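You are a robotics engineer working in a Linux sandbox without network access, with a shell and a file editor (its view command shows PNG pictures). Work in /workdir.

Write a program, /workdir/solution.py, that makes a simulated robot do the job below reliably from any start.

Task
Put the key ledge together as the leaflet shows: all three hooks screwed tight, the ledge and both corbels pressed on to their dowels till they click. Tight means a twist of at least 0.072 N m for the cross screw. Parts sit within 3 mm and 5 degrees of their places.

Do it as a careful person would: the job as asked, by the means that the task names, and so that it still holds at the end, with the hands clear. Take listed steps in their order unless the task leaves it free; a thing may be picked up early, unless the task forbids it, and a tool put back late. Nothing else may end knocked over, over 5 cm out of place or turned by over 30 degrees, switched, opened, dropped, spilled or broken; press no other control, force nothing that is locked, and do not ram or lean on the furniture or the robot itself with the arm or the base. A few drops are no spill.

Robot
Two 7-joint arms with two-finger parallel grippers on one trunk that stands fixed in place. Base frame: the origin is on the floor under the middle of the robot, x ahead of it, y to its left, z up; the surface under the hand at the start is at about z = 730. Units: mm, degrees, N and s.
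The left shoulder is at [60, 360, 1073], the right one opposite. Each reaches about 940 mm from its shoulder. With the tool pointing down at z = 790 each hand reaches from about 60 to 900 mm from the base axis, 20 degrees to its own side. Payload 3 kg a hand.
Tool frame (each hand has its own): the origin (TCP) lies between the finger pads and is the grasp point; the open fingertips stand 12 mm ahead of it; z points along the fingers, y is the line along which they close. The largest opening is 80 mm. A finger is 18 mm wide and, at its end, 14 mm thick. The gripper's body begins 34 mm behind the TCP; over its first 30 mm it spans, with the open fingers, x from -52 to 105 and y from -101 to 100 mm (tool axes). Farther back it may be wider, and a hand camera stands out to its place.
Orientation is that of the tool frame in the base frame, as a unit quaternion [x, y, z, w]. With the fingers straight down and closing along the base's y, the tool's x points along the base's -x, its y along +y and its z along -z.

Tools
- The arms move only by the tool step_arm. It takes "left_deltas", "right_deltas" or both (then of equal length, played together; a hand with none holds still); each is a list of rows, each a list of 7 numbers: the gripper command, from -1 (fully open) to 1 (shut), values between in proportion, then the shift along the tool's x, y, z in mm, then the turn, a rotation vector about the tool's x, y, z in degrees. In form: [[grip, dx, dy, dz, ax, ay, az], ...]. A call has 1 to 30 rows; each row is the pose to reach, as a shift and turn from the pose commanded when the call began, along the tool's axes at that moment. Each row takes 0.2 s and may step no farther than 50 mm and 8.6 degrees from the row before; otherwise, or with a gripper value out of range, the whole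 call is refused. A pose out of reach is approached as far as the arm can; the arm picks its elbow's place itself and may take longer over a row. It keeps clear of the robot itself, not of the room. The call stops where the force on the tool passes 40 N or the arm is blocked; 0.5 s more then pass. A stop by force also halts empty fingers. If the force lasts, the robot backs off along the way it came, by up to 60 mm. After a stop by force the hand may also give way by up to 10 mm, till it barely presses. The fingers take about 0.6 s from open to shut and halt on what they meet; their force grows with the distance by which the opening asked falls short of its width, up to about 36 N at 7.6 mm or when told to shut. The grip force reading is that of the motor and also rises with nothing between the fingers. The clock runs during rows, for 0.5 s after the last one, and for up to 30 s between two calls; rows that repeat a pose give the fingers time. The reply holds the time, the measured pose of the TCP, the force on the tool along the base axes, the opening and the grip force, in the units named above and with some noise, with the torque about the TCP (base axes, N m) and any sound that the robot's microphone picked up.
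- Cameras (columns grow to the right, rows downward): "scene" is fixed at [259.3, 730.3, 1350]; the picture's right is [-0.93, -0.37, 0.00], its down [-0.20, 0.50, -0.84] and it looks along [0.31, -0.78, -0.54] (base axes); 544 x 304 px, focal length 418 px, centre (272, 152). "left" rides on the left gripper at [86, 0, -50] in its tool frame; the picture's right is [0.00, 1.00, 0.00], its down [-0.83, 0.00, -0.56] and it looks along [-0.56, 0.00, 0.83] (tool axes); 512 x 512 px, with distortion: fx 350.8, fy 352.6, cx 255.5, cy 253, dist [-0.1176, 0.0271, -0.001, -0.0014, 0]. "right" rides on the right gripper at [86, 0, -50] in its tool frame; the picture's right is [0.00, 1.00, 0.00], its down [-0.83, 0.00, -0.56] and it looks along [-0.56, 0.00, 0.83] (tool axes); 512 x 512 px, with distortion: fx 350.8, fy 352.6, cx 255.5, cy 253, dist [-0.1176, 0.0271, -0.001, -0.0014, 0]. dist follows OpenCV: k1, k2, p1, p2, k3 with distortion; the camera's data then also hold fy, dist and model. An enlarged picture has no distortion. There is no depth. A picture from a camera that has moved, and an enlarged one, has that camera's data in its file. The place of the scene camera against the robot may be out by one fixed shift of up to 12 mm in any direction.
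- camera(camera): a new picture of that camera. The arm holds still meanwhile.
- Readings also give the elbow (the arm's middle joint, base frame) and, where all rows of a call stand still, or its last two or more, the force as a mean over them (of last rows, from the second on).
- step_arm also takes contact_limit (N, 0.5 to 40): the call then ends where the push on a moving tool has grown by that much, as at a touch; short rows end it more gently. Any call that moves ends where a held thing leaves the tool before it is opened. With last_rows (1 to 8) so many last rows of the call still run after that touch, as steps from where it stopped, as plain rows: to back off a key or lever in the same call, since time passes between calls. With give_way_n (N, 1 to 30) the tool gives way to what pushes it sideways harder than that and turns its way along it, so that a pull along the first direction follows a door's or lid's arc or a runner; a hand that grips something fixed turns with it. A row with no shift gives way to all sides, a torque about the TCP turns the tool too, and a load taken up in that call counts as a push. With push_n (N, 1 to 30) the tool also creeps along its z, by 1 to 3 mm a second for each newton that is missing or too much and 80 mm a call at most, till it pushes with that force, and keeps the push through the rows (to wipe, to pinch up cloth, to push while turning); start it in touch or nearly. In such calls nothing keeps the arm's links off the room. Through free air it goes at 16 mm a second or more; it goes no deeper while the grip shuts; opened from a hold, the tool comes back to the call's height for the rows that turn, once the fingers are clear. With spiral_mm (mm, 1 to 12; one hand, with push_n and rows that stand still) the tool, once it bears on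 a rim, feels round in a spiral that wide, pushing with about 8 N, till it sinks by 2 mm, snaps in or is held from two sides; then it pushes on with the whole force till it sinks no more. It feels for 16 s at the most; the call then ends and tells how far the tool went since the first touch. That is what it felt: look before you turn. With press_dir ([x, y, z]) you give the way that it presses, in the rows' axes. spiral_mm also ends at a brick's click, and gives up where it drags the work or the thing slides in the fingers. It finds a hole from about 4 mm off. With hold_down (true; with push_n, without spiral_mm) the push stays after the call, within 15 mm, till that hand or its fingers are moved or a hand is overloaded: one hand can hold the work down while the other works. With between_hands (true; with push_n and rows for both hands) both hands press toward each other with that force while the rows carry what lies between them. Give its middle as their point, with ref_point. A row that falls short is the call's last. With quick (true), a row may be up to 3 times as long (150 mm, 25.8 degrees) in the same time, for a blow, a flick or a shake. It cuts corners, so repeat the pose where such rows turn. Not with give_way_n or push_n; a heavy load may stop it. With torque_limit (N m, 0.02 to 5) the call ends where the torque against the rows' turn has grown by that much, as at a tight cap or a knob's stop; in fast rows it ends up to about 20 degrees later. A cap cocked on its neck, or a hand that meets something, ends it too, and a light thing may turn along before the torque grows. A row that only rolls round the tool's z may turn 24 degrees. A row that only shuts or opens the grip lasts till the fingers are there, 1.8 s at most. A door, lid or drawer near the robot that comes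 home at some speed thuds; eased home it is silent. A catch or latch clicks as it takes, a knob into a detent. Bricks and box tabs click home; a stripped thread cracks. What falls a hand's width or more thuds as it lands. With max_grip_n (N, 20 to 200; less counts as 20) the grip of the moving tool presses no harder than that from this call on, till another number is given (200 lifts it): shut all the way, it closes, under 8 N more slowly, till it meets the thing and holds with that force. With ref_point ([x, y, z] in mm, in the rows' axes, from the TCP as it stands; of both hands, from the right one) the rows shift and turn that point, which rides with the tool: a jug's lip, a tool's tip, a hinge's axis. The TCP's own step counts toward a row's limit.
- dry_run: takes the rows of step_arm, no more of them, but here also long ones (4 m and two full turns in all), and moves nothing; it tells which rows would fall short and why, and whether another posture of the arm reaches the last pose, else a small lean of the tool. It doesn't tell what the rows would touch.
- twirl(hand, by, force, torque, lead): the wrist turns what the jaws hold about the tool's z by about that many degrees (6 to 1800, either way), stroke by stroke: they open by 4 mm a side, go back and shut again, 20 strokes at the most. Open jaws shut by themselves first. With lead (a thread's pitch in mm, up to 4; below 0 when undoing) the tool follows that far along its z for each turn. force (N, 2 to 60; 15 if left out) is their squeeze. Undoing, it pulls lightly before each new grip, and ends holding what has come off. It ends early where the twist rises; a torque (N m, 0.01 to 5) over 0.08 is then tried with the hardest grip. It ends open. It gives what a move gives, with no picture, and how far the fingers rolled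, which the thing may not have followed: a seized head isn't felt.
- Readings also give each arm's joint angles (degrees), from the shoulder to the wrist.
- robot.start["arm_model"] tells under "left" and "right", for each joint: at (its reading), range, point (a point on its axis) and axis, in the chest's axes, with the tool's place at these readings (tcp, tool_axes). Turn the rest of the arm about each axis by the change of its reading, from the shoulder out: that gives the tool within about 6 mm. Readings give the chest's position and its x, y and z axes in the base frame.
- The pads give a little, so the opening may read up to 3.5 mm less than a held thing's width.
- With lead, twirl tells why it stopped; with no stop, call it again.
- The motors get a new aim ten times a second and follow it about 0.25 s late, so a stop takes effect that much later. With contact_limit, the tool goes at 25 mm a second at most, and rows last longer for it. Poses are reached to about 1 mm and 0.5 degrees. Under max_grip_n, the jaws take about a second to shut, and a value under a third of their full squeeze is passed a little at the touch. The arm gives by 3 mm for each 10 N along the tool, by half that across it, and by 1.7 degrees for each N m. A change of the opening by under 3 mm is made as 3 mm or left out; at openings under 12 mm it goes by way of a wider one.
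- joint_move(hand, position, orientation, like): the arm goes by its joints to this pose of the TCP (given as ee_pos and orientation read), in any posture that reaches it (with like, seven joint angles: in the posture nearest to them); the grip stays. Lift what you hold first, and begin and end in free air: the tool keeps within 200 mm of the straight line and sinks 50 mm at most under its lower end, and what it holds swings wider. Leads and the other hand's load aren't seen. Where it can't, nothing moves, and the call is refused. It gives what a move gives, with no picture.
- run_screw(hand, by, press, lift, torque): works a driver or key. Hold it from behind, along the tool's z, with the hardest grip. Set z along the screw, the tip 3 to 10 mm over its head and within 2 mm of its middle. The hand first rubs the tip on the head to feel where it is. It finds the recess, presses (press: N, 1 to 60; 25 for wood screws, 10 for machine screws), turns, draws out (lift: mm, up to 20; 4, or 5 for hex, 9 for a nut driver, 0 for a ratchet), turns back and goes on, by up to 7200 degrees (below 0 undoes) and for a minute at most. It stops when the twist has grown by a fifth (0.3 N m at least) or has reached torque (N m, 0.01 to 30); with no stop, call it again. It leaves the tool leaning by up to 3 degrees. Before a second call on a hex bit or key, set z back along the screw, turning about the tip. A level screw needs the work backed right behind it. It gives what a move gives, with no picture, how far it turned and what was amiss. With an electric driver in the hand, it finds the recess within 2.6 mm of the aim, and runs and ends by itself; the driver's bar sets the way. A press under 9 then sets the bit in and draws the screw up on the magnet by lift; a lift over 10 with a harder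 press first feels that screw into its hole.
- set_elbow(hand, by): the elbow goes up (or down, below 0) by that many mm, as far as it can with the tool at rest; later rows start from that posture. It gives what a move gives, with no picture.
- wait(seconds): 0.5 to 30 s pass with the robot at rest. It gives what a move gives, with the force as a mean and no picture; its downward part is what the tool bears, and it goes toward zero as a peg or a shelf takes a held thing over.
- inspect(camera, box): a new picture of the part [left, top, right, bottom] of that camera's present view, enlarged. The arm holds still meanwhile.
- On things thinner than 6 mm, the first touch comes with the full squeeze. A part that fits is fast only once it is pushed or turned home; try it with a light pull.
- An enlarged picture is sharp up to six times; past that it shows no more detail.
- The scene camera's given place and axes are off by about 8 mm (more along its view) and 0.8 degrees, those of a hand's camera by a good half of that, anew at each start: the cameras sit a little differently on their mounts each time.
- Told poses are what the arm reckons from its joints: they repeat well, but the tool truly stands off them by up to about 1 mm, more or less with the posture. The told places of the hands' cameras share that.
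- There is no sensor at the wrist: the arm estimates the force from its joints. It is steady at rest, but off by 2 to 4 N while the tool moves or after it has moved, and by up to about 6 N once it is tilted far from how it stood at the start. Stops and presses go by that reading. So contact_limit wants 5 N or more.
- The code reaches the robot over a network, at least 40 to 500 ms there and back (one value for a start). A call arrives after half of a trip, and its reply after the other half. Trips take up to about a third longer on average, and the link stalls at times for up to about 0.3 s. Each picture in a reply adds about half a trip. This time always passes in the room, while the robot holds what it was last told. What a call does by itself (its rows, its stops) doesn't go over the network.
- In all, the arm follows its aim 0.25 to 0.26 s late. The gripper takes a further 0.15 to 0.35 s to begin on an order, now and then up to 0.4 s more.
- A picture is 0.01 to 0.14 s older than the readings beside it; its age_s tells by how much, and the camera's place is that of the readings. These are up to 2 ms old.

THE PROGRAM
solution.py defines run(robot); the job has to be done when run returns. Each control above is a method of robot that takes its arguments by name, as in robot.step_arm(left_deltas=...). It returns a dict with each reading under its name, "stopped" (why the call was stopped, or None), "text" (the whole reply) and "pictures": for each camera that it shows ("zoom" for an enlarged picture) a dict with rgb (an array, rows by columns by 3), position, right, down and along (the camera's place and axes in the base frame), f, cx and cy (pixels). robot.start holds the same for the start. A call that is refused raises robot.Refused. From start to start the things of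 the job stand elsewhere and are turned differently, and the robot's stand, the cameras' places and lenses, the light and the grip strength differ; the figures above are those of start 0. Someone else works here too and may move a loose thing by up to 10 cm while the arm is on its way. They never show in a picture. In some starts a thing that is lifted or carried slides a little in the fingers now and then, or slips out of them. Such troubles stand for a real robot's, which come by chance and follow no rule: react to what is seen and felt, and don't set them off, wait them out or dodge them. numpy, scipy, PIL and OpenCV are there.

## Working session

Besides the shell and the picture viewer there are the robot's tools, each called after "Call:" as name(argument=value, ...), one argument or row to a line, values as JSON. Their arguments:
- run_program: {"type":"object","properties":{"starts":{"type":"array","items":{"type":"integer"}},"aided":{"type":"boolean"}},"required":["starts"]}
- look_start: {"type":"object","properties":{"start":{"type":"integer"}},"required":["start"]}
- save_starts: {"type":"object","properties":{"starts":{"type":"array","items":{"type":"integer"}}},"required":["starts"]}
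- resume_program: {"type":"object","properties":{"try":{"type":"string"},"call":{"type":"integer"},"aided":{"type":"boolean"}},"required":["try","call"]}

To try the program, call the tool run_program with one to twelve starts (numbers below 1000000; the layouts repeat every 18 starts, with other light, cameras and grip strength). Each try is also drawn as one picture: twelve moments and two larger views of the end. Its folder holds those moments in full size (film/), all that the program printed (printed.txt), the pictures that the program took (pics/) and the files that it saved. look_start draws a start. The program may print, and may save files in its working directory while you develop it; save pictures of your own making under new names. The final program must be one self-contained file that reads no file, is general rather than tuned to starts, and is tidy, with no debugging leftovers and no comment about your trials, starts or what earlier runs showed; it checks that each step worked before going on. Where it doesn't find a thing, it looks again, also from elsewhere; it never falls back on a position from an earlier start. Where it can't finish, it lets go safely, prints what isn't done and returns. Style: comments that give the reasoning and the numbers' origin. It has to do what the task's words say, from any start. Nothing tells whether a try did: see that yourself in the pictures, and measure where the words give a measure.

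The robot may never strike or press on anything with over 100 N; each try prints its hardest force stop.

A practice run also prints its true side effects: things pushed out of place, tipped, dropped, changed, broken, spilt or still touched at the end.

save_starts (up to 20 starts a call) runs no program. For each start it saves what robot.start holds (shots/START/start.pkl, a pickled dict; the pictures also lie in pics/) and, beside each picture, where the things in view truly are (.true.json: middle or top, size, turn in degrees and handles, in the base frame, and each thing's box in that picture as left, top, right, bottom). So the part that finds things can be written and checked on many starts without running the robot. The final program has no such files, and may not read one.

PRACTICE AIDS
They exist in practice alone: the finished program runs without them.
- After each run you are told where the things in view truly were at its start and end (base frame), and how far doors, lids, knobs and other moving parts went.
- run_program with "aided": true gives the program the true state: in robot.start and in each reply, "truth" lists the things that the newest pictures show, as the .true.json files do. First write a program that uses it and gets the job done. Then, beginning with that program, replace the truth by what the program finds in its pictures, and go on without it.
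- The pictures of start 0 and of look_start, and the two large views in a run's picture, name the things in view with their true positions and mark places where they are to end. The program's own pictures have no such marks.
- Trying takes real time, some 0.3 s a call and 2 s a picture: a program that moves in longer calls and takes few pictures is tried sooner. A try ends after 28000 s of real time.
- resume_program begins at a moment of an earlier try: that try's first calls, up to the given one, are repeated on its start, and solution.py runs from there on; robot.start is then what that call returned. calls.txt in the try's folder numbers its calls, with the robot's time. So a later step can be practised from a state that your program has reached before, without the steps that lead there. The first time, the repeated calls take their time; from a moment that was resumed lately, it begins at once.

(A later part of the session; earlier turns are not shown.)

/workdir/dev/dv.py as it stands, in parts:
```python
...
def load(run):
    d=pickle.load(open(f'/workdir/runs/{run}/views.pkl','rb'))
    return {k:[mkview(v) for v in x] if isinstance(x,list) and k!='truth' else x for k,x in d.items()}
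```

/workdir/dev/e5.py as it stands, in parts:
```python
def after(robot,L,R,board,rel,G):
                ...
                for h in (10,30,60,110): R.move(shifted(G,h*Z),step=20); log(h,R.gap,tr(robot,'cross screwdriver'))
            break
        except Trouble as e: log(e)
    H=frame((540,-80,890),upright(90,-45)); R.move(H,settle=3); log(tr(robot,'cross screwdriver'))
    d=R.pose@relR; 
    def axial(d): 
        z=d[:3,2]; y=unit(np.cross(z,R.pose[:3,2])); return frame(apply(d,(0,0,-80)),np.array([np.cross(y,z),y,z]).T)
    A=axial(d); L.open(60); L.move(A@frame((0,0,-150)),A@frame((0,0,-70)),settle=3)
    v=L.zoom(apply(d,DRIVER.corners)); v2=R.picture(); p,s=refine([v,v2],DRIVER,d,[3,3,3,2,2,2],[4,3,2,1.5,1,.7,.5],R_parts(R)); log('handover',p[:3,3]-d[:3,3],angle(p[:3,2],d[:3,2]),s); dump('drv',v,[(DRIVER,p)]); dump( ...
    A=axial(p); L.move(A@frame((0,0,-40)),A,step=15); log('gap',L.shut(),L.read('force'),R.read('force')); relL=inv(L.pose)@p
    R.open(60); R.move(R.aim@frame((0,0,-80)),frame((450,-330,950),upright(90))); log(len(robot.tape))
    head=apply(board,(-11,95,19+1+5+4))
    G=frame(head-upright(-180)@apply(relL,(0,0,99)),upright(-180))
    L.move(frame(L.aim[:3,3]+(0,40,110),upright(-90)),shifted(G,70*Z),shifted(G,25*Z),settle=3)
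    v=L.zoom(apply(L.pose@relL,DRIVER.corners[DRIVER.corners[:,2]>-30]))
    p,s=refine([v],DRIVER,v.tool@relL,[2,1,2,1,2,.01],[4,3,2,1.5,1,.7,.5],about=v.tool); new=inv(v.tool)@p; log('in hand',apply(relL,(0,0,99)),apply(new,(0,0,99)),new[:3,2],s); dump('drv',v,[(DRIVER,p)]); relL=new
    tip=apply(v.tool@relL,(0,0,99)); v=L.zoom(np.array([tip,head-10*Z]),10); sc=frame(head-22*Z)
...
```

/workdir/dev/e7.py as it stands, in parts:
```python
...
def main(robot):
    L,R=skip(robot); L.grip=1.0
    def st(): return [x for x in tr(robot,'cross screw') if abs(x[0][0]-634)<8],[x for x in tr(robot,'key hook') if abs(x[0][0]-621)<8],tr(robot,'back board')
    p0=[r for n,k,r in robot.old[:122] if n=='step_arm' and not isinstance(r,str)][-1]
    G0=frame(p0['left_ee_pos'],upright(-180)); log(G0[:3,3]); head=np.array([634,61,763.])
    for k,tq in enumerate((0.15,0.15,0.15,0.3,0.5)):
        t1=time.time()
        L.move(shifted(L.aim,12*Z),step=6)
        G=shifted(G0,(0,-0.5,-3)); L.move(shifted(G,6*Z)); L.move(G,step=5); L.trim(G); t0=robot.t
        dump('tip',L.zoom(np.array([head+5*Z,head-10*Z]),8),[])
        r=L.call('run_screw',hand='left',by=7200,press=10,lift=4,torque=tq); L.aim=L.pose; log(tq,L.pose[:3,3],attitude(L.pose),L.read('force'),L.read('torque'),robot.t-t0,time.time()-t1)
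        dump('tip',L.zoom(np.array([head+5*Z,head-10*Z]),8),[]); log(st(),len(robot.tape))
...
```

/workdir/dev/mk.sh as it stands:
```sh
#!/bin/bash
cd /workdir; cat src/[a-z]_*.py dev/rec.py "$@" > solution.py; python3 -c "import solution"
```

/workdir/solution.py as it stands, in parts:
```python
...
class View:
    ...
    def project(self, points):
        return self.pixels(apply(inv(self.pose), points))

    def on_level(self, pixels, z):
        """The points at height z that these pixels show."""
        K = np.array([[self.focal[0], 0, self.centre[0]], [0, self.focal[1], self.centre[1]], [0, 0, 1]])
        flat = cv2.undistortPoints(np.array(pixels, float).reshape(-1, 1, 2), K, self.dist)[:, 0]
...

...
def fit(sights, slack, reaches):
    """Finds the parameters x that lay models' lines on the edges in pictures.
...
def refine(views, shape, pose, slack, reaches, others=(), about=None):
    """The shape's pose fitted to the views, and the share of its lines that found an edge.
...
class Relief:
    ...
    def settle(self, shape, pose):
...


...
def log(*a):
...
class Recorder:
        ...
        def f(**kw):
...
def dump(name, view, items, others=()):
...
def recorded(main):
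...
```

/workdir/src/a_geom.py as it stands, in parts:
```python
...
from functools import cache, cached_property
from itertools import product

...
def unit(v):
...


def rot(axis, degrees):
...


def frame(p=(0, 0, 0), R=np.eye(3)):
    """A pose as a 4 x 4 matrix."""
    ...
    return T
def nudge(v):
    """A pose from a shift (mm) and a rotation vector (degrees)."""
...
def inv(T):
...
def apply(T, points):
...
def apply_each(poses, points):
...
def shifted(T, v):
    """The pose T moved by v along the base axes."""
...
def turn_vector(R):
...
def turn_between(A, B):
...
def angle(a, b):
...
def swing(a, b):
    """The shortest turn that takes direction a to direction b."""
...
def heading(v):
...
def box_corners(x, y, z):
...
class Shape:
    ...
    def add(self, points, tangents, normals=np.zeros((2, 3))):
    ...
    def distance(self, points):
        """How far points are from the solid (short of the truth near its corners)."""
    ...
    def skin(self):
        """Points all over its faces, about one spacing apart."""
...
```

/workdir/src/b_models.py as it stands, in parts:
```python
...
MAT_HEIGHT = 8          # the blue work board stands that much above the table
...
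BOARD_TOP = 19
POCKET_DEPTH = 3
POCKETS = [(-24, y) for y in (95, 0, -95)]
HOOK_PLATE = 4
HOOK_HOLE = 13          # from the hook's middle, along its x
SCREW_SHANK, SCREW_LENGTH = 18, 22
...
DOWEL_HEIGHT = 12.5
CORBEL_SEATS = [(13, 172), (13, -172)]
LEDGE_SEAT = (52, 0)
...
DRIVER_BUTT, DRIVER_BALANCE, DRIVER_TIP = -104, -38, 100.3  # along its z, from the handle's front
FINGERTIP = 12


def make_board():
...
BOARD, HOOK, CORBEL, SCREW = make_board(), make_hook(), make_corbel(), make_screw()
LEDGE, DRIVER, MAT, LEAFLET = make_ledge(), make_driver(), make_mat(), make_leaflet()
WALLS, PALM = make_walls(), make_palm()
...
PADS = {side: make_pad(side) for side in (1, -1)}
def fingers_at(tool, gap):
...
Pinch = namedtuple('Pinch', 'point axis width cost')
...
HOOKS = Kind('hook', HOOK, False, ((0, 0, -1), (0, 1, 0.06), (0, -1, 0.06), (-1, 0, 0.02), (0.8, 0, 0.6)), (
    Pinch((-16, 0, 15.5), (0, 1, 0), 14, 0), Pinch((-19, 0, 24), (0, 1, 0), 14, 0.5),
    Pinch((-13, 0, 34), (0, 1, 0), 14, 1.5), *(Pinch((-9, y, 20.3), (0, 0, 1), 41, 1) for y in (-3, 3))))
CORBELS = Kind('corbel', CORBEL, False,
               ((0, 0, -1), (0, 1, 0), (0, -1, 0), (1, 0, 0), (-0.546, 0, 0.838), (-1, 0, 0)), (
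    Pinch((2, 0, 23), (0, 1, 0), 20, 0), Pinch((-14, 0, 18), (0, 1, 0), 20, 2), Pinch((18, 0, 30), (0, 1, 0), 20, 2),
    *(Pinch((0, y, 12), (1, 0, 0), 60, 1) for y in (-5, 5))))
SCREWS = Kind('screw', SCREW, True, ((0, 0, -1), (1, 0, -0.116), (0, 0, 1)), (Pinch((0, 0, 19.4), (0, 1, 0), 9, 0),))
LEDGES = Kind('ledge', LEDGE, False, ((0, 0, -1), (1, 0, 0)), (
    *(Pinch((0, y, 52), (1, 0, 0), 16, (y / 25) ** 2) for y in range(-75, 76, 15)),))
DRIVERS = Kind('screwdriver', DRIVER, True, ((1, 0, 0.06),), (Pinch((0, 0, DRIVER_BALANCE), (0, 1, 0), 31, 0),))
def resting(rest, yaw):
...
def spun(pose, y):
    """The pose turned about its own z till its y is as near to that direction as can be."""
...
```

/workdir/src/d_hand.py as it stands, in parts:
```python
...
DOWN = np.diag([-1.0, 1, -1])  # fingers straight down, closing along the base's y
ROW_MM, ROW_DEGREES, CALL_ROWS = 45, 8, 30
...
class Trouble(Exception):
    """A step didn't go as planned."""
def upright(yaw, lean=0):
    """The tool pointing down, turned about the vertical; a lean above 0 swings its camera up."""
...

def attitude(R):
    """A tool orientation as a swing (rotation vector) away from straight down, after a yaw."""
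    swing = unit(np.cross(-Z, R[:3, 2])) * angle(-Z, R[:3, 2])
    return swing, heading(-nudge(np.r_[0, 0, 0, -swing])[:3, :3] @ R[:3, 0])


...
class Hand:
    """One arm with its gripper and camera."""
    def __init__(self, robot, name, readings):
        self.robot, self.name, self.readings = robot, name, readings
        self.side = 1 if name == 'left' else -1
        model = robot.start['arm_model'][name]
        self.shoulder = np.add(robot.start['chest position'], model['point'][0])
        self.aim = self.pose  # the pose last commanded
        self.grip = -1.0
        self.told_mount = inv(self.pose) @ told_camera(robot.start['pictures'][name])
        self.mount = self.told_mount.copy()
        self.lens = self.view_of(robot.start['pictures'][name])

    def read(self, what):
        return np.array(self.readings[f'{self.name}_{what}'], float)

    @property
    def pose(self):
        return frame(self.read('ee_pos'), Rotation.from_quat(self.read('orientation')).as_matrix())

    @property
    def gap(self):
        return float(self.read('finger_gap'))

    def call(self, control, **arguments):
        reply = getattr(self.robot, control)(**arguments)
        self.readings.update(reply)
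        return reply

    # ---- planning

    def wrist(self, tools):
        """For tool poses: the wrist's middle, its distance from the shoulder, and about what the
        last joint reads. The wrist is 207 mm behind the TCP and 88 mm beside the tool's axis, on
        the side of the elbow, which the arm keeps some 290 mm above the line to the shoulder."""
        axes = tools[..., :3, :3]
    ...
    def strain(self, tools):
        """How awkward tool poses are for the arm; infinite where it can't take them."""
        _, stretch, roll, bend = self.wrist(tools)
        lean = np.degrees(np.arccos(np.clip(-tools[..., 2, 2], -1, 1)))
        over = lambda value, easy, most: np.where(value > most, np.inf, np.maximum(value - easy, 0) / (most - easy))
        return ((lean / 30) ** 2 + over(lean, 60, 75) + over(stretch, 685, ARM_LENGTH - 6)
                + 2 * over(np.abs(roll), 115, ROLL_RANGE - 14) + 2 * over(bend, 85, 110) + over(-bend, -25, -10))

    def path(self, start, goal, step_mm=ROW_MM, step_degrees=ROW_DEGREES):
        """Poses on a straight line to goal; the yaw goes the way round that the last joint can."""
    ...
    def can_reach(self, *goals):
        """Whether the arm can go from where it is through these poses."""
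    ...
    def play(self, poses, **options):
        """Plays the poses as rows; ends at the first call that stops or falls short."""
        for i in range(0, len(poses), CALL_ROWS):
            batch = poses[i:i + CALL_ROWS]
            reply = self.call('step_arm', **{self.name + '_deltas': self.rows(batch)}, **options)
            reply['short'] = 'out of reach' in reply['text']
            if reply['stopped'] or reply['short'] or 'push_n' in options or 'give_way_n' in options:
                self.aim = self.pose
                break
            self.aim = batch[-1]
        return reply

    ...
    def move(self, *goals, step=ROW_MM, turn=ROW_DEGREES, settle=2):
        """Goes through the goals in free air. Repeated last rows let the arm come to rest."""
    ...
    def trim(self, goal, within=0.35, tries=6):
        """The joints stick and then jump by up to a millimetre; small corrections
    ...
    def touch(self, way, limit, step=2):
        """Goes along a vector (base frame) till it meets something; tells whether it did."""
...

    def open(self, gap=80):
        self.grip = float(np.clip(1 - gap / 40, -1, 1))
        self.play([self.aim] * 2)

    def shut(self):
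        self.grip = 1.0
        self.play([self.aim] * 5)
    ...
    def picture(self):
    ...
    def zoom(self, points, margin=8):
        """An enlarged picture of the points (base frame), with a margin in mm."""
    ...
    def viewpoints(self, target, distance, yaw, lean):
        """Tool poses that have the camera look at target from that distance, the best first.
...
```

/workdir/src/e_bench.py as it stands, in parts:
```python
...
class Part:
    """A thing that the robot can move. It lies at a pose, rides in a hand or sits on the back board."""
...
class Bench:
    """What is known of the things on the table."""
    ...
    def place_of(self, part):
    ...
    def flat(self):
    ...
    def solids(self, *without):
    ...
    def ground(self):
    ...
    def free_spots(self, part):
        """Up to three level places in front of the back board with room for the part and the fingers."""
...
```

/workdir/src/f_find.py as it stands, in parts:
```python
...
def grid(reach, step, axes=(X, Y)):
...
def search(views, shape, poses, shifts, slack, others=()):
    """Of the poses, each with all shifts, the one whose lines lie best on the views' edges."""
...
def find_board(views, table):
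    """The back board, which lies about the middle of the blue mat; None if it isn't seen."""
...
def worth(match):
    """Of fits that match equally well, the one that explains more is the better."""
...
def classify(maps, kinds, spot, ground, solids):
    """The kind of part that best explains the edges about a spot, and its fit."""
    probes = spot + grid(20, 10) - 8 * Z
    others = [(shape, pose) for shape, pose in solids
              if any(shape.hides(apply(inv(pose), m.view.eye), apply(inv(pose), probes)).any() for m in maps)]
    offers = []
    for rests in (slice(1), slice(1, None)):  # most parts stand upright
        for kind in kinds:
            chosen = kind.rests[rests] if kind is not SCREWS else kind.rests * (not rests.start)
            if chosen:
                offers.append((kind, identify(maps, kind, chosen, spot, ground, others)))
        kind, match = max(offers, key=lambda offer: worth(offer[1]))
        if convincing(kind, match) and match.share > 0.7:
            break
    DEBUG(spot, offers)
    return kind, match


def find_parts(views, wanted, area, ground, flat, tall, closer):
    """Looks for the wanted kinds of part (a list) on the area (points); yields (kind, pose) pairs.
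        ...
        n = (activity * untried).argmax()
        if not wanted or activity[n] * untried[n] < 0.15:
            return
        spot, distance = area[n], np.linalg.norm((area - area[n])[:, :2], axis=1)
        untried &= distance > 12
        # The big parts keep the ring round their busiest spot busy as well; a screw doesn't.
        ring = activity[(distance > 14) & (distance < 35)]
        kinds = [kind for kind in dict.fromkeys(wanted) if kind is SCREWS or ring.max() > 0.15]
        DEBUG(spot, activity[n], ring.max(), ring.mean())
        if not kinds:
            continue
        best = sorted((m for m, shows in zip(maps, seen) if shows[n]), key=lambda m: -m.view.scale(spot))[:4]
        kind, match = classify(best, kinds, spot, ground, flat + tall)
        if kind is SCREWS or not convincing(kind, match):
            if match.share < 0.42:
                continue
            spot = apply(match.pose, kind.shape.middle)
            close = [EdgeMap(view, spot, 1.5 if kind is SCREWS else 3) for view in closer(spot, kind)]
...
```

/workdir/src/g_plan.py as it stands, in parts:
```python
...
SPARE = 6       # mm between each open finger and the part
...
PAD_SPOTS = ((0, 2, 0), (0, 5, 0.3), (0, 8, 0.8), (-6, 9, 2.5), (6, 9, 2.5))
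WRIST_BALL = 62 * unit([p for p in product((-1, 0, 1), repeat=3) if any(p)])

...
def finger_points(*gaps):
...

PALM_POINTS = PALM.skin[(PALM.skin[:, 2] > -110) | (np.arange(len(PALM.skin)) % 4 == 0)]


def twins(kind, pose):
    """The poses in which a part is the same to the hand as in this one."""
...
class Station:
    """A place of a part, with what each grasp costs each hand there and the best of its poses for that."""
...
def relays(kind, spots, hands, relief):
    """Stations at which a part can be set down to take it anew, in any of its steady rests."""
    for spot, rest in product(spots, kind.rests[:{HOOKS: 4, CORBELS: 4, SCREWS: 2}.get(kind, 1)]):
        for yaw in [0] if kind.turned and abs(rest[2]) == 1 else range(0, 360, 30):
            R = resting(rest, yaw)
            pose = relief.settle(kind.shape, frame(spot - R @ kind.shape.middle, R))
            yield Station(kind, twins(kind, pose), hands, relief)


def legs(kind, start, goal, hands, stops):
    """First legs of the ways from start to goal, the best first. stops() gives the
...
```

View /workdir/dev/m.png

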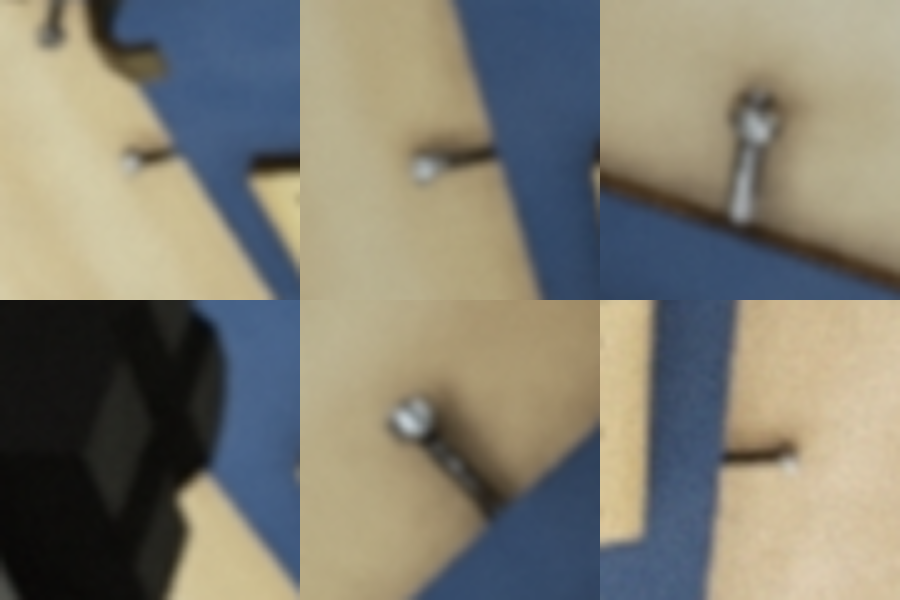

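```bash
cd /workdir; python3 - <<'E'
s=open('src/b_models.py').read()
s=s.replace("""Pinch((-13, 0, 34), (0, 1, 0), 14, 1.5), *(Pinch((-9, y, 20.3), (0, 0, 1), 41, 1) for y in (-3, 3))))""",
"""Pinch((-13, 0, 34), (0, 1, 0), 14, 1.5), *(Pinch((-9, y, 20.3), (0, 0, 1), 41, 1) for y in (-3, 3)),
    *(Pinch((0, y, 2), (1, 0, 0), 48, 1) for y in (-2, 2))))""")
s=s.replace("FINGERTIP = 12\n","FINGERTIP = 12\nTABLE = 730             # about, as the task tells\n")
open('src/b_models.py','w').write(s)
s=open('src/g_plan.py').read()
s=s.replace("""            yield Station(kind, twins(kind, pose), hands, relief)
""","""            # Where the fingers meet the ground first, a broad part may drop the last 3 mm.
            yield Station(kind, twins(kind, pose if kind.turned else shifted(pose, 3 * Z)), hands, relief)
""")
s=s.replace("""

PALM_POINTS = PALM.skin[(PALM.skin[:, 2] > -110) | (np.arange(len(PALM.skin)) % 4 == 0)]
""","")
s=s.replace("WRIST_BALL =","PALM_POINTS = PALM.skin[(PALM.skin[:, 2] > -110) | (np.arange(len(PALM.skin)) % 4 == 0)]\nWRIST_BALL =")
open('src/g_plan.py','w').write(s)
s=open('src/d_hand.py').read()
s=s.replace("""        self.grip = -1.0
        self.told""","""        self.grip = -1.0
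        self.load, self.hold, self.leg = None, None, None  # the part held, its pose in the tool frame, its plan
        self.told""")
s=s.replace("""def attitude(R):""","""def lean_of(tools):
    return np.degrees(np.arccos(np.clip(-tools[..., 2, 2], -1, 1)))


def attitude(R):""")
s=s.replace("        lean = np.degrees(np.arccos(np.clip(-tools[..., 2, 2], -1, 1)))\n","        lean = lean_of(tools)\n")
s=s.replace("""            reply['short'] = 'out of reach' in reply['text']
""","""            reply['short'] = 'out of reach' in reply['text']
            if 'left the tool' in (reply['stopped'] or ''):
                self.aim = self.pose
                raise Trouble(f'the {self.name} hand has lost its load')
""")
s=s.replace("""    def call(self, control, **arguments):
        reply = getattr(self.robot, control)(**arguments)
""","""    @property
    def holding(self):
        \"\"\"The pads give, so the opening may read up to 3.5 mm less than the pinch's width.\"\"\"
        return self.load is not None and self.grip > 0 and -4.5 < self.gap - self.leg.width < 3.5

    @property
    def body(self):
        return fingers_at(self.pose, self.gap) + [(PALM, self.pose)]

    def call(self, control, **arguments):
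        reply = getattr(self.robot, control)(**arguments)
""")
s=s.replace("""    def open(self, gap=80):
        self.grip = float(np.clip(1 - gap / 40, -1, 1))
        self.play([self.aim] * 2)
""","""    def open(self, gap=80):
        grip = float(np.clip(1 - gap / 40, -1, 1))
        if grip != self.grip:
            self.grip = grip
            self.play([self.aim] * 2)
""")
open('src/d_hand.py','w').write(s)
s=open('src/f_find.py').read()
s=s.replace("    DEBUG(spot, offers)\n","    DEBUG('classify', spot, [f'{k.name} {f.share:.2f} {worth(f):.0f}' for k, f in offers])\n").replace("        DEBUG(spot, activity[n], ring.max(), ring.mean())\n","")
open('src/f_find.py','w').write(s)
E
cat > src/h_work.py <<'E'


# ------------------------------------------------------- moving and looking about

# Survey views of a hand: the point looked at (on the mat, y toward the hand's side), yaw, lean, distance.
# The first four cover that side of the table, the last three show the back board from close by.
SURVEY = ((-40, 300, 0, -10, 330), (0, 300, 80, -10, 330), (-110, 120, 60, -5, 320), (-110, 120, -60, -5, 320),
          (-10, 110, -70, 0, 190), (-10, 110, 70, 0, 190), (-10, 80, 0, 15, 260))
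FINE = (3, 2, 1.5, 1, 0.7, 0.5)  # search widths for enlarged pictures


class Scout:
    """Moves the hands about the bench and keeps the knowledge of it up to date."""

    def __init__(self, robot):
        readings = dict(robot.start)
        self.hands = self.left, self.right = [Hand(robot, name, readings) for name in ('left', 'right')]
        self.bench = None

    def other(self, hand):
        return self.right if hand is self.left else self.left

    # ---- moving

    def level_for(self, hand, stops):
        """The height at which the hand, with its load, clears everything on its way through the stops."""
        relief = self.bench.relief(hand.load)
        body = [PALM_POINTS, finger_points(hand.gap)]
        if hand.load:
            body.append(apply(hand.hold, hand.load.shape.skin[::7]))
        poses = [hand.aim]
        for stop in stops:
            poses += hand.path(poses[-1], stop, 10, 5)
        poses = np.array(poses)
        points = np.hstack([apply_each(poses, np.vstack(body)), hand.wrist(poses)[0][:, None] + WRIST_BALL])
        # Things may stand where they aren't known to: an empty hand stays above the tallest,
        # a load, which shouldn't have far to fall, above the hooks.
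        floor = self.bench.mat[2, 3] + (45 if hand.load else 75)
        room = np.minimum(relief.room(points, 9) - 10, points[..., 2].min(axis=1) - floor)
        return (poses[:, 2, 3] - room).max()

    def travel(self, hand, goal):
        """Up, over and down to the goal; by way of the table's front if the leaflet is in the way."""
        stops, level = [goal], self.level_for(hand, [goal])
        if level > max(hand.aim[2, 3], goal[2, 3]) + 90:
            detour = [shifted(hand.aim, -130 * X), shifted(goal, -130 * X), goal]
            if self.level_for(hand, detour) < level - 30:
                stops, level = detour, self.level_for(hand, detour)
        if level > 1150:
            raise Trouble(f'the {hand.name} hand has no free way')
        raised = [shifted(stop, Z * max(level - stop[2, 3], 0)) for stop in [hand.aim] + stops]
        hand.move(*raised, goal, step=30 if hand.load else ROW_MM, settle=3)

    def park(self, hand):
        """To the hand's own side, out of the other's way and clear of the wall."""
        y = max(hand.side * 440, self.bench.mat[1, 3] - 430)
        if np.linalg.norm(hand.aim[:3, 3] - (380, y, 1000)) > 30:
            self.travel(hand, frame((380, y, 1000), DOWN))

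    def back_off(self, hand, height=60):
        hand.move(shifted(hand.aim, height * way_out(hand.aim)), step=20, settle=3)

    def go_and_look(self, hand, target, distance, yaw, lean):
        """Brings the camera before a point; tells whether it could."""
        self.park(self.other(hand))
        for tool in hand.viewpoints(target, distance, yaw, lean)[:12]:
            if self.bench.relief(hand.load).room(apply(tool, PALM_POINTS), 9) > 25 and hand.can_reach(tool):
                self.travel(hand, tool)
                return True
        return False

    def free_hand(self, point):
        return min(self.hands, key=lambda hand: np.linalg.norm(point - hand.shoulder) + 400 * bool(hand.load))

    # ---- the first look

    def first_look(self):
        """Finds the back board from high above."""
        for x, y in ((420, 0), (520, -120), (520, 120)):
            for hand in sorted(self.hands, key=lambda hand: -hand.side * y):
                hand.move(frame((x, y + hand.side * 190, 1090), DOWN), settle=3)
            views = [hand.picture() for hand in self.hands]
            board = find_board(views, TABLE)
            if board is not None:
                return board, views
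        raise Trouble("the back board isn't in sight")

    def tour(self, hand, stops):
        return [hand.picture() for x, y, yaw, lean, distance in stops
                if self.go_and_look(hand, apply(self.bench.mat, (x, hand.side * y, 15)), distance, yaw, lean)]

    def calibrate(self, hand, views):
        """Finds how the camera truly sits on the hand, together with the back board's pose: the views
        agree on the board only with the right mount, and the finger pads tie the camera to the TCP."""
        hand.open(24)
        pads = [hand.zoom(apply(hand.pose, box_corners((-9, 9), (-24, 24), (-6, 12))), 2)]
        hand.open(70)
        pads += [hand.zoom(apply(hand.pose, box_corners((-9, 9), (35 * side, 49 * side), (-6, 12))), 4)
                 for side in (1, -1)]
        for close_ups, slack, reaches in (([], [5, 5, 8, 1, 1, 1, 5, 5, 2, 1], [10, 10, 8, 6, 4, 3, 2, 1, 1]),
                                          (pads, [3, 3, 3, 0.5, 0.5, 0.5, 3, 3, 3, 1], [2, 2, 1.5, 1, 0.7, 0.5, 0.3])):
            board = lambda x, start=self.bench.board: shifted(start @ frame(R=rot(Z, x[9])), x[6:9])
            mount = lambda x, start=hand.mount: start @ nudge(x)
            sights = [(view, BOARD, lambda x, tool=view.tool: (board(x), tool @ mount(x)), view.fingers)
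                      for view in views]
            sights += [(view, PADS[side], lambda x, at=side * view.gap / 2: (frame(at * Y), mount(x)), ())
                       for view in close_ups for side in (1, -1)]
            x, tally = fit(sights, slack, reaches)
            self.bench.board, hand.mount = board(x), mount(x)
        shares = tally[:len(views), 0] / np.maximum(tally[:len(views), 1], 1)
        DEBUG('calibrated', hand.name, self.bench.board[:3, 3], hand.mount[:3, 3], shares)
        if len(views) < 5 or np.sort(shares)[1] < 0.55:
            hand.mount = hand.told_mount
            raise Trouble(f"the {hand.name} camera's views of the back board disagree")
        for view in views:
            view.mount = hand.mount

    def survey(self):
        """Finds the mat and everything on it, and calibrates both hand cameras on the way."""
        board, first = self.first_look()
        bench = self.bench = Bench(board, board)
        bench.leaflet = board @ frame((170, 0, -MAT_HEIGHT))
        views, wide = [], list(first)
        for hand, overview in zip(self.hands[::-1], first[::-1]):
            seen = self.tour(hand, SURVEY)
            self.calibrate(hand, seen)
            overview.mount = hand.mount
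            views, wide = views + seen, wide + seen[:4]
        bench.mat = refine(views, MAT, bench.board, [3, 3, 1, 0.01, 0.01, 0.3], [5, 3, 2, 1.5], bench.flat()[1:]).pose
        mat = bench.mat
        # The ledge and the screwdriver are kept between chocks.
        ledge = refine(views, LEDGE, mat @ frame((120, 0, 0)), [2, 8, 1, 0.1, 1, 0.5], [8, 5, 3, 2, 1.5], bench.flat())
        driver = search(wide[2:6], DRIVER, [mat @ frame((-4, -290, 12), resting(DRIVERS.rests[0], yaw + flip))
                                            for yaw in range(-9, 10, 3) for flip in (0, 180)], grid(30, 3), 3.5)
        driver = refine(wide[2:6], DRIVER, driver, [3, 3, 2, 1, 1, 2], [4, 3, 2, 1.5], bench.flat())
        leaflet = search(wide, LEAFLET, [mat @ frame((185, 0, -MAT_HEIGHT), rot(Z, yaw)) for yaw in range(-6, 7, 2)],
                         grid(20, 4, [X])[:, None].repeat(71, 1).reshape(-1, 3) + np.tile(grid(140, 4, [Y]), (11, 1)),
                         5, [(LEDGE, ledge.pose)])
        bench.leaflet = refine(wide, LEAFLET, leaflet, [4, 4, 0.5, 0.1, 0.1, 1], [6, 4, 3, 2], [(LEDGE, ledge.pose)]).pose
        bench.parts = [Part(kind, match.pose if match.share > 0.5 else None)
                       for kind, match in ((LEDGES, ledge), (DRIVERS, driver))]
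        bench.parts += [Part(kind) for kind in [HOOKS] * 3 + [SCREWS] * 3 + [CORBELS] * 2]
        self.seek(views)

    # ---- finding things again

    def close_ups(self, spot, kind):
        hand = self.free_hand(spot)
        around = spot + box_corners(*[(-8 - kind.shape.size / 2, 8 + kind.shape.size / 2)] * 3)
        return [hand.zoom(around, 2) for yaw in (-50, 50)
                if self.go_and_look(hand, spot, 170 + kind.shape.size / 2, yaw, 10)]

    def seek(self, views, near=None):
        """Looks for the lost parts in the views, all over the table or near a point."""
        bench = self.bench
        area = apply(bench.mat, np.mgrid[-380:260:3, -450:500:3, 0:1].reshape(3, -1).T)
        if near is not None:
            area = area[np.linalg.norm((area - near)[:, :2], axis=1) < 200]
        wanted = [part.kind for part in bench.parts if part.lost]
        if wanted and views:
            tall = bench.tall(*(hand.load for hand in self.hands)) + [(LEAFLET, bench.leaflet)]
            for kind, pose in find_parts(views, wanted, area, bench.ground(), bench.flat(), tall, self.close_ups):
                part = next(part for part in bench.parts if part.lost and part.kind is kind)
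                part.pose, part.lost = pose, False
                DEBUG('found', kind.name, apply(pose, kind.shape.middle), pose[2, :3])

    def review(self, views, near=None):
        """Holds what is known against new views: what isn't where it was counts as lost, and is looked for."""
        bench = self.bench
        self.locate_board(views)
        for part in bench.parts:
            if not part.lost and part.seat is None and all(hand.load is not part for hand in self.hands):
                match = refine(views, part.shape, part.pose, [1.5] * 6, [2, 1.5, 1], bench.solids(part))
                DEBUG('review', part.kind.name, part.pose[:3, 3], match.share, match.length)
                part.lost = match.share < 0.45 and match.length > 3 * part.shape.size
        self.seek(views, near)

    def look_round(self, point):
        hand = self.free_hand(point)
        point = np.r_[point[:2], self.bench.mat[2, 3] + 15]
        views = [hand.picture() for yaw, lean in ((-65, -5), (0, -15), (65, -5))
                 if self.go_and_look(hand, point, 290, yaw, lean)]
        self.review(views, point)

    def look_everywhere(self, turn):
        """The survey's wide views, with more toward the table's front, from other sides with each turn."""
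        stops = [(x, y, yaw + 25 * (turn % 3 - 1), lean, distance) for x, y, yaw, lean, distance in
                 SURVEY[:4] + ((-220, 300, -45, -15, 330), (-220, 100, 45, -15, 330), (40, 90, 0, -15, 300))]
        self.review([view for hand in self.hands if not hand.load for view in self.tour(hand, stops)])

    def locate_board(self, views, near=None):
        """Fits the back board anew, best about the point near: it lies loose, and the arm's error differs from place to place."""
        bench = self.bench
        others = bench.tall(*(hand.load for hand in self.hands)) + [
            (hand.load.shape, hand.pose @ hand.hold) for hand in self.hands if hand.load]
        about = None if near is None else frame(near)
        match = refine(views, BOARD, bench.board, [2, 2, 1, 0.1, 0.1, 0.4], FINE[:-1], others, about)
        if match.length > 300 and match.share < 0.55:
            poses = [bench.board @ frame(R=rot(Z, yaw)) for yaw in np.arange(-30, 31, 2)]
            board = search(views, BOARD, poses, grid(110, 5), 7, others)
            match = refine(views, BOARD, board, [5, 5, 1, 0.1, 0.1, 2], (8, 6, 4) + FINE[:-1], others)
            if match.share < 0.55:
                raise Trouble("the back board isn't where it was")
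        DEBUG('board', match.pose[:3, 3] - bench.board[:3, 3], heading(match.pose[:, 0]), match.share, match.length)
        bench.board = match.pose

    def sight(self, hand, part, pose, slack):
        """The fit of a part that is expected at a pose, in a new enlarged picture."""
        view = hand.zoom(apply(pose, part.shape.corners), 12)
        others = self.bench.solids(part, hand.load)
        match = refine([view], part.shape, pose, slack, FINE, others)
        if match.share < 0.75:
            turns = [frame(pose[:3, 3], rot(Z, yaw) @ pose[:3, :3]) for yaw in np.arange(-3, 4) * 250 / part.shape.size]
            found = search([view], part.shape, turns, grid(10, 1), 1.5, others)
            match = max(match, refine([view], part.shape, found, slack, FINE, others), key=worth)
        DEBUG('sight', part.kind.name, match.pose[:3, 3] - pose[:3, 3], turn_vector(match.pose @ inv(pose)), match.share, view=view, show=[(part.shape, match.pose)])
        return match
E
cat > src/i_carry.py <<'E'


# ------------------------------------------------------------------- carrying

def way_out(tool):
    """Up, as far as the pads allow: a part slides from between them without touching."""
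    return unit(Z - tool[2, 1] * tool[:3, 1])


def squared(hold, grasp):
    """Closing pads centre a part and turn its pinched faces flat to them."""
    pinch = hold @ grasp
    return frame(pinch[:3, 3] * (1, 0, 1), swing(pinch[:3, 1], Y) @ pinch[:3, :3]) @ inv(grasp)


class Porter(Scout):
    """Picks parts up and sets them down."""

    def station(self, part, pose, **options):
        return Station(part.kind, twins(part.kind, pose), self.hands, self.bench.relief(part), **options)

    def next_leg(self, part, goal):
        """The best first leg of a part's way to a station that the arm can really do."""
        relief = self.bench.relief(part)
        poses = twins(part.kind, part.pose)
        if part.kind is LEDGES:
            # Between its chocks the ledge can tip toward the robot by 10 degrees, which brings the wrist 40 mm nearer.
            back = unit(np.cross(Z, part.pose[:3, 1]) * np.sign(part.pose[1, 1]))
            foot = frame(part.pose[:3, 3] + 8 * back)
            poses += [foot @ frame(R=rot(np.cross(Z, back), tip)) @ inv(foot) @ part.pose for tip in (5, 10)]
        start = Station(part.kind, poses, self.hands, relief, lambda tools: lean_of(tools) / 100)
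        stops = lambda: list(relays(part.kind, self.bench.free_spots(part), self.hands, relief))
        refused = []
        for leg in islice(legs(part.kind, start, goal, self.hands, stops), 300):
            tool = leg.source @ leg.grasp
            if len(refused) < 8 and all(hand is not leg.hand or turn_between(tool, tried) > 15 for hand, tried in refused):
                self.park(self.other(leg.hand))
                if leg.hand.can_reach(shifted(tool, 70 * Z), tool, shifted(tool, 70 * Z),
                                      shifted(leg.target @ leg.grasp, 70 * Z), leg.target @ leg.grasp):
                    return leg
                refused.append((leg.hand, tool))
        raise Trouble(f'no grasp is free for the {part.kind.name}')

    def pick(self, part, leg):
        """Takes a part as planned. Gives False if it lies too differently for that plan."""
        hand, before = leg.hand, part.pose
        tool = leg.source @ leg.grasp
        hand.open()
        self.travel(hand, shifted(tool, max(45, 0.4 * part.shape.size) * way_out(tool) - 20 * tool[:3, 2]))
        match = self.sight(hand, part, before, [4, 4, 0.7, 1, 1, 4] if self.is_level(part) else [4, 4, 1.5, 3, 3, 4])
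        if match.share < 0.55:
            part.lost = True
            raise Trouble(f"the {part.kind.name} isn't where it was")
        part.pose = spun(match.pose, before[:3, 1]) if part.kind.turned else match.pose
        if self.is_level(part):
            part.pose = self.levelled(part)
        change = part.pose @ inv(before)
        if np.linalg.norm((change @ tool - tool)[:3, 3]) > 4 or turn_between(part.pose, before) > 6:
            return False
        tool = change @ tool
        tipped = angle(leg.source[:3, 2], before[:3, 2]) > 1
        hand.open(leg.width + 2 * SPARE + 24 * tipped)
        hand.move(shifted(tool, 30 * way_out(tool)), step=25)
        hand.trim(shifted(tool, 30 * way_out(tool)), 0.6, 2)
        if hand.touch(-30 * way_out(tool), 8, 4) and hand.pose[2, 3] - tool[2, 3] > 2:
            raise Trouble(f'the fingers met something beside the {part.kind.name}')
        hand.shut()
        hand.load, hand.leg = part, leg._replace(source=change @ leg.source)
        hand.hold = squared(inv(hand.pose) @ hand.leg.source, leg.grasp)
        DEBUG('gripped', hand.name, hand.gap, leg.width, hand.pose[:3, 3] - tool[:3, 3], 'lean', lean_of(tool), hand.read('force'))
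        if not hand.holding:
            raise Trouble(f"the fingers didn't get the {part.kind.name}")
        self.back_off(hand, 25)
        return True

    def levelled(self, part):
        """The part's pose, tipped to the nearest of its rests."""
        down = max((part.pose[:3, :3] @ unit(rest) for rest in part.kind.rests), key=lambda down: -down[2])
        if part.kind.turned and abs(part.pose[2, 2]) < 0.8:
            return part.pose
        middle = frame(apply(part.pose, part.shape.middle))
        return middle @ frame(R=swing(down, -Z)) @ inv(middle) @ part.pose

    def is_level(self, part):
        return turn_between(part.pose, self.levelled(part)) < 4

    def fetch(self, part, goal):
        """Gets a part into a hand from which it can go to a station, setting it down on the way if need be."""
        for _ in range(7):
            leg = self.next_leg(part, goal)
            if self.pick(part, leg):
                if leg.last:
                    return leg.hand
                self.put(leg.hand, leg.target)
        raise Trouble(f"the {part.kind.name} couldn't be turned as needed")

    def measure_load(self, hand):
        """A load may have slid or turned between the pads."""
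        part = hand.load
        if not hand.holding:
            raise Trouble(f'the {part.kind.name} is no longer in the hand')
        view = hand.zoom(apply(hand.pose @ hand.hold, part.shape.corners), 8)
        fitted = lambda start: refine([view], part.shape, view.tool @ nudge(start) @ hand.hold,
                                      [2, 0.3, 2, 0.5, 3, 0.5], FINE + (0.4,), about=view.tool)
        match = fitted(np.zeros(6))
        if match.share < 0.8:
            turns = np.arange(-4, 5) * min(6, 400 / part.shape.size)
            poses = [view.tool @ frame(R=rot(Y, turn)) @ hand.hold for turn in turns]
            found = search([view], part.shape, poses, grid(9, 1, view.tool[:3, [0, 2]].T), 1.5)
            step = inv(view.tool) @ found @ inv(hand.hold)
            match = max(match, fitted(np.r_[step[:3, 3], turn_vector(step)]), key=lambda match: match.share)
        hold = inv(view.tool) @ match.pose
        DEBUG('load', part.kind.name, (hold @ inv(hand.hold))[:3, 3], turn_vector(hold @ inv(hand.hold)), match.share, hand.gap, view=view, show=[(part.shape, match.pose)])
        if match.share < 0.45:
            raise Trouble(f"the {part.kind.name} doesn't sit in the hand as it should")
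        hand.hold = spun(hold, hand.hold[:3, 1]) if part.kind.turned else hold

    def release(self, hand, height=60):
        part = hand.load
        part.pose = hand.pose @ hand.hold
        hand.open(hand.leg.width + 2 * SPARE)
        hand.load = None
        self.back_off(hand, height)

    def put(self, hand, target, measure=True):
        """Sets the load down on the table."""
        part = hand.load
        self.travel(hand, shifted(target @ inv(hand.hold), 20 * Z))
        if measure:
            self.measure_load(hand)
            hand.move(shifted(target @ inv(hand.hold), 20 * Z))
        if not hand.touch(-13 * Z, 7, 3):
            hand.touch(-14 * Z, 5, 0.7)
        DEBUG('put', part.kind.name, (hand.pose @ hand.hold - target)[:3, 3], hand.read('force'))
        self.release(hand)
        part.pose = self.bench.ground().settle(part.shape, self.levelled(part))
E
cat > src/j_job.py <<'E'


# -------------------------------------------------------------------- the job

PLATE_TOP = BOARD_TOP - POCKET_DEPTH + HOOK_PLATE
SCREW_DROP = 13      # a screw falls that far into its hole before its thread bites
SCREW_TORQUE = 0.15
PRESS_FORCE = 28     # push fits take 24 N at the most
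HANDLE_GRASP = frame((0, 0, DRIVER_BALANCE), rot(Y, -90))
BUTT_GRASP = frame((0, 0, DRIVER_BUTT + 33), rot(Z, 180))  # the butt rests against the palm

HOOK_SEATS = [frame((x, y, BOARD_TOP - POCKET_DEPTH)) for x, y in POCKETS]
SCREW_SEATS = [frame((x + HOOK_HOLE, y, PLATE_TOP - SCREW_DROP)) for x, y in POCKETS]
SEATS = {HOOKS: HOOK_SEATS, SCREWS: SCREW_SEATS, CORBELS: [frame((*seat, BOARD_TOP)) for seat in CORBEL_SEATS],
         LEDGES: [frame((*LEDGE_SEAT, BOARD_TOP))]}


def handover_pose(worker):
    """Of the screwdriver between the hands: its butt points up toward the hand that works it."""
    z = unit((0, -worker.side, -1))
    y = -worker.side * X
    return frame((520, -80 * worker.side, 890) - DRIVER_BALANCE * z, np.array([np.cross(y, z), y, z]).T)


class Job(Porter):

    def __init__(self, robot):
        super().__init__(robot)
        self.tight = set()
        self.focus = None  # the part being worked on
        self.driver_home = None

    def parts(self, kind):
        return [part for part in self.bench.parts if part.kind is kind]

    def on_seat(self, kind, seat):
        return next((part for part in self.parts(kind)
                     if part.seat is not None and np.linalg.norm((part.seat - seat)[:2, 3]) < 10), None)

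    # ---- mounting

    def next_part(self, kind, turn):
        """A loose part and a free seat. Both are paired from left to right, which keeps the ways short."""
        loose = sorted((part for part in self.parts(kind) if part.seat is None and not part.lost),
                       key=lambda part: -part.pose[1, 3])
        seats = [seat for seat in SEATS[kind] if not self.on_seat(kind, seat)]
        if not loose:
            raise Trouble(f'no loose {kind.name} is in sight')
        return loose[turn % len(loose)], seats[turn % len(loose)]

    def bring(self, part, seat, above):
        """Fetches a part and holds it over its seat. Gives the hand, and the seat with the turn that suits it."""
        bench = self.bench
        self.focus = part
        # A hand that stands upright sees the seat best and presses straightest.
        hand = self.fetch(part, self.station(part, bench.board @ seat, fuss=lambda tools: (lean_of(tools) / 25) ** 2))
        seat = spun(seat, (inv(bench.board) @ hand.leg.target)[:3, 1])
        tool = lambda height: shifted(bench.board @ seat @ inv(hand.hold), height * Z)
        self.travel(hand, tool(above + 40))
        views = [hand.picture()]
        self.locate_board(views, apply(bench.board, seat[:3, 3]))
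        self.measure_load(hand)
        hand.move(tool(above + 40), tool(above), step=15, settle=3)
        self.locate_board(views + [hand.picture()], apply(bench.board, seat[:3, 3]))
        self.measure_load(hand)
        return hand, seat

    def lower(self, hand, target, start, end, step=0.7):
        """Lets the load down on its target from height start till it touches; gives its height then."""
        tool = target @ inv(hand.hold)
        hand.move(shifted(tool, start * Z), step=8)
        hand.trim(tool)
        miss = hand.pose[:3, 3] - tool[:3, 3]
        hand.touch((end - start) * Z, 5, step)
        hand.call('wait', seconds=0.5)
        DEBUG('lowered', miss, hand.pose[:3, 3] - tool[:3, 3], hand.read('force'))
        return hand.pose[2, 3] - tool[2, 3]

    def misfit(self, hand, part, seat, slack=(2, 2, 2, 3, 3, 3)):
        """The pose of a part against its seat, as the hand sees it now."""
        bench = self.bench
        self.locate_board([hand.picture()], apply(bench.board, seat[:3, 3]))
        match = self.sight(hand, part, bench.board @ seat, slack)
        part.pose, part.lost = match.pose, match.share < 0.5
        if part.lost:
            raise Trouble(f"the {part.kind.name} isn't at its seat")
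        return inv(bench.board @ seat) @ match.pose

    def mount_hook(self, turn):
        """The pocket is only half a millimetre wider than the hook on each side. A hook that
        has stayed on its rim is taken again and shifted by what the picture shows."""
        hook, seat = self.next_part(HOOKS, turn)
        hand, seat = self.bring(hook, seat, 14)
        self.lower(hand, self.bench.board @ seat, 6, -3)
        for _ in range(5):
            self.release(hand, 45)
            misfit = self.misfit(hand, hook, seat)
            DEBUG('hook misfit', misfit[:3, 3], turn_vector(misfit))
            if misfit[2, 3] < 1 and angle(misfit[:3, 2], Z) < 1.3 and np.linalg.norm(misfit[:2, 3]) < 2:
                hook.seat = seat
                return
            if np.linalg.norm(misfit[:3, 3]) > 6 or turn_between(misfit, frame()) > 12:
                break
            target = self.bench.board @ seat
            tool = target @ inv(hand.hold)
            shift = apply(hook.pose, hand.leg.grasp[:3, 3]) - apply(target, hand.leg.grasp[:3, 3])
            hand.move(shifted(tool, shift), step=15)
            hand.shut()
            hand.load = hook
            tool = shifted(hand.pose, (target - hook.pose)[:3, 3] * (1, 1, 0) + 0.5 * Z)
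            hand.move(shifted(hand.aim, (tool - hand.pose)[:3, 3]))
            hand.trim(tool)
        raise Trouble("the hook doesn't go into its pocket")

    def hole_seen(self, hand, seat):
        """The seat of a screw as the hook's hole shows it, for the hook has some play in its pocket."""
        bench = self.bench
        hook = self.on_seat(HOOKS, seat @ frame(-HOOK_HOLE * np.linalg.inv(seat[:3, :3]) @ X))
        place = bench.place_of(hook)
        view = hand.zoom(apply(place, box_corners((-6, 24), (-9, 9), (0, HOOK_PLATE))), 8)
        others = [(hand.load.shape, view.tool @ hand.hold)] if hand.load else []
        match = refine([view], HOOK, place, [1.5, 1.5, 0.5, 0.2, 0.2, 1], FINE[1:] + (0.4,), others)
        DEBUG('hole', (match.pose - place)[:3, 3], match.share, view=view, show=[(HOOK, match.pose)] + others)
        if match.share < 0.5:
            hook.pose, hook.seat = place, None
            raise Trouble('a hook has left its pocket')
        hole = (HOOK_HOLE, 0, HOOK_PLATE)
        return shifted(bench.board @ seat, apply(match.pose, hole) - apply(place, hole)), view

    def insert_screw(self, turn):
        screw, seat = self.next_part(SCREWS, turn)
        hand, seat = self.bring(screw, seat, SCREW_DROP + 10)
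        target, _ = self.hole_seen(hand, seat)
        for _ in range(5):
            if self.lower(hand, target, SCREW_DROP + 3, -4) < SCREW_DROP - 6:
                break
            # The tip stands on the plate. As both are at one height, one picture tells how far it is from the hole.
            self.measure_load(hand)
            hole, view = self.hole_seen(hand, seat)
            tip = apply(view.tool, hand.hold[:3, 3])
            seen = view.on_level(view.project(tip), hole[2, 3] + SCREW_DROP)[0]
            target = shifted(hole, (tip - seen) * (1, 1, 0))
            DEBUG('tip', seen - hole[:3, 3])
            self.back_off(hand, 4)
        else:
            raise Trouble("the screw doesn't find its hole")
        self.release(hand, 45)
        misfit = self.misfit(hand, screw, seat, (1, 1, 2, 1, 1, 0.01))
        if np.linalg.norm(misfit[:2, 3]) > 3 or misfit[2, 3] > 4:
            raise Trouble("the screw isn't in its hole")
        screw.seat = seat

    def press_on(self, kind, turn):
        """Presses a corbel or the ledge on to its dowels."""
        part, seat = self.next_part(kind, turn)
        hand, seat = self.bring(part, seat, DOWEL_HEIGHT + 8)
        target = self.bench.board @ seat
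        height = self.lower(hand, target, DOWEL_HEIGHT + 3, -1, 1.2)
        down = list(inv(hand.aim)[:3, :3] @ -Z)
        if height > DOWEL_HEIGHT - 2.5:
            reply = hand.play([hand.aim] * 3, push_n=PRESS_FORCE, spiral_mm=5, press_dir=down)
        else:
            reply = hand.play([shifted(hand.aim, -k * Z) for k in range(1, 25)], contact_limit=PRESS_FORCE)
        DEBUG('pressed', (hand.pose @ hand.hold - target)[:3, 3], hand.read('force'))
        hand.move(shifted(hand.aim, 0 * Z))
        self.release(hand, 45)
        misfit = self.misfit(hand, part, seat, (2, 2, 3, 2, 2, 2))
        DEBUG('pressed misfit', misfit[:3, 3], turn_vector(misfit))
        part.seat = seat

    # ---- the screwdriver

    def hand_over(self, giver, taker, worker):
        """Passes the screwdriver between a hand that holds it by the side and the worker, which holds it from behind."""
        driver, place = giver.load, handover_pose(worker)
        grasp, giver_grasp = (BUTT_GRASP, HANDLE_GRASP) if taker is worker else (HANDLE_GRASP, BUTT_GRASP)
        self.park(taker)
        spin = spun(place, (place @ giver_grasp)[:3, 1] * np.sign(giver.hold[1, 1]))
        self.travel(giver, spin @ inv(giver.hold))
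        self.measure_load(giver)
        giver.move(spin @ inv(giver.hold))
        taker.open()
        taker.move(place @ grasp @ frame(-160 * Z), place @ grasp @ frame(-70 * Z), settle=3)
        pose = spun(giver.pose @ giver.hold, place[:3, 1])
        view = taker.zoom(apply(pose, DRIVER.corners))
        match = refine([view], DRIVER, pose, [2, 2, 2, 1, 1, 1], (4,) + FINE, giver.body)
        DEBUG('handover', (match.pose - pose)[:3, 3], angle(match.pose[:3, 2], pose[:3, 2]), match.share, view=view, show=[(DRIVER, match.pose)])
        if match.share < 0.45 or not giver.holding:
            raise Trouble("the screwdriver isn't seen in the other hand")
        pose = spun(match.pose, place[:3, 1])
        tool = pose @ grasp
        taker.move(tool @ frame(-40 * Z), step=15)
        taker.touch(40 * tool[:3, 2], 10, 4)
        DEBUG('taker at', (inv(tool) @ taker.pose)[:3, 3])
        taker.shut()
        taker.load, taker.leg = driver, giver.leg._replace(hand=taker, grasp=grasp, width=32)
        taker.hold = squared(inv(taker.pose) @ pose, grasp)
        DEBUG('taken', taker.gap, taker.read('force'), giver.read('force'))
        if not taker.holding:
            taker.load = None
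            raise Trouble("the other hand didn't get the screwdriver")
        giver.open(60)
        giver.load = None
        giver.move(giver.aim @ frame(-110 * Z), step=25)
        self.park(giver)

    def driving_pose(self, hand, tip, point):
        """The upright tool pose that puts the bit's tip (tool frame) at a point. The camera
        looks from the side, where no hook hides the screw."""
        tools = [frame(point - upright(yaw) @ tip, upright(yaw)) for yaw in (-90, 90)]
        return min(tools, key=hand.strain)

    def take_driver(self):
        """Has the screwdriver put into the hand that reaches all screws best, and gives that hand."""
        driver = self.focus = self.parts(DRIVERS)[0]
        holder = next((hand for hand in self.hands if hand.load is driver), None)
        if holder and holder.hold[2, 2] > 0.9:
            return holder
        heads = [apply(self.bench.board, seat[:3, 3]) + SCREW_LENGTH * Z for seat in SCREW_SEATS]
        tip = (DRIVER_TIP - BUTT_GRASP[2, 3]) * Z
        # The right hand picks the screwdriver up, so the left gets it with less ado.
        worker = min(self.hands, key=lambda hand: (hand is self.right) * 1.0 + max(
            hand.strain(self.driving_pose(hand, tip, head + 20 * Z)) for head in heads))
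        giver = self.other(worker)
        if not holder:
            if driver.lost:
                raise Trouble("the screwdriver isn't in sight")
            if self.driver_home is None:
                self.driver_home = driver.pose
            place = handover_pose(worker)
            across = (place @ HANDLE_GRASP)[:3, :3]
            goal = Station(DRIVERS, [place], self.hands, self.bench.relief(driver), lambda tools: np.where(
                np.einsum('nij,ij->n', tools[:, :3, :3], across) > 1 + 2 * np.cos(np.radians(11)), 0, np.inf))
            goal.costs[self.hands.index(worker)] = np.inf
            holder = self.fetch(driver, goal)
        self.hand_over(holder, worker, worker)
        return worker

    def aim_driver(self, hand, seat):
        """Sets the tip 8.5 mm over a seated screw's head; the head stands up to 5 mm higher."""
        bench = self.bench
        tip = lambda: apply(hand.hold, DRIVER_TIP * Z)
        over = lambda place, height: self.driving_pose(hand, tip(), place[:3, 3] + Z * (SCREW_DROP + 4 + height))
        self.travel(hand, over(bench.board @ seat, 45))
        self.measure_load(hand)
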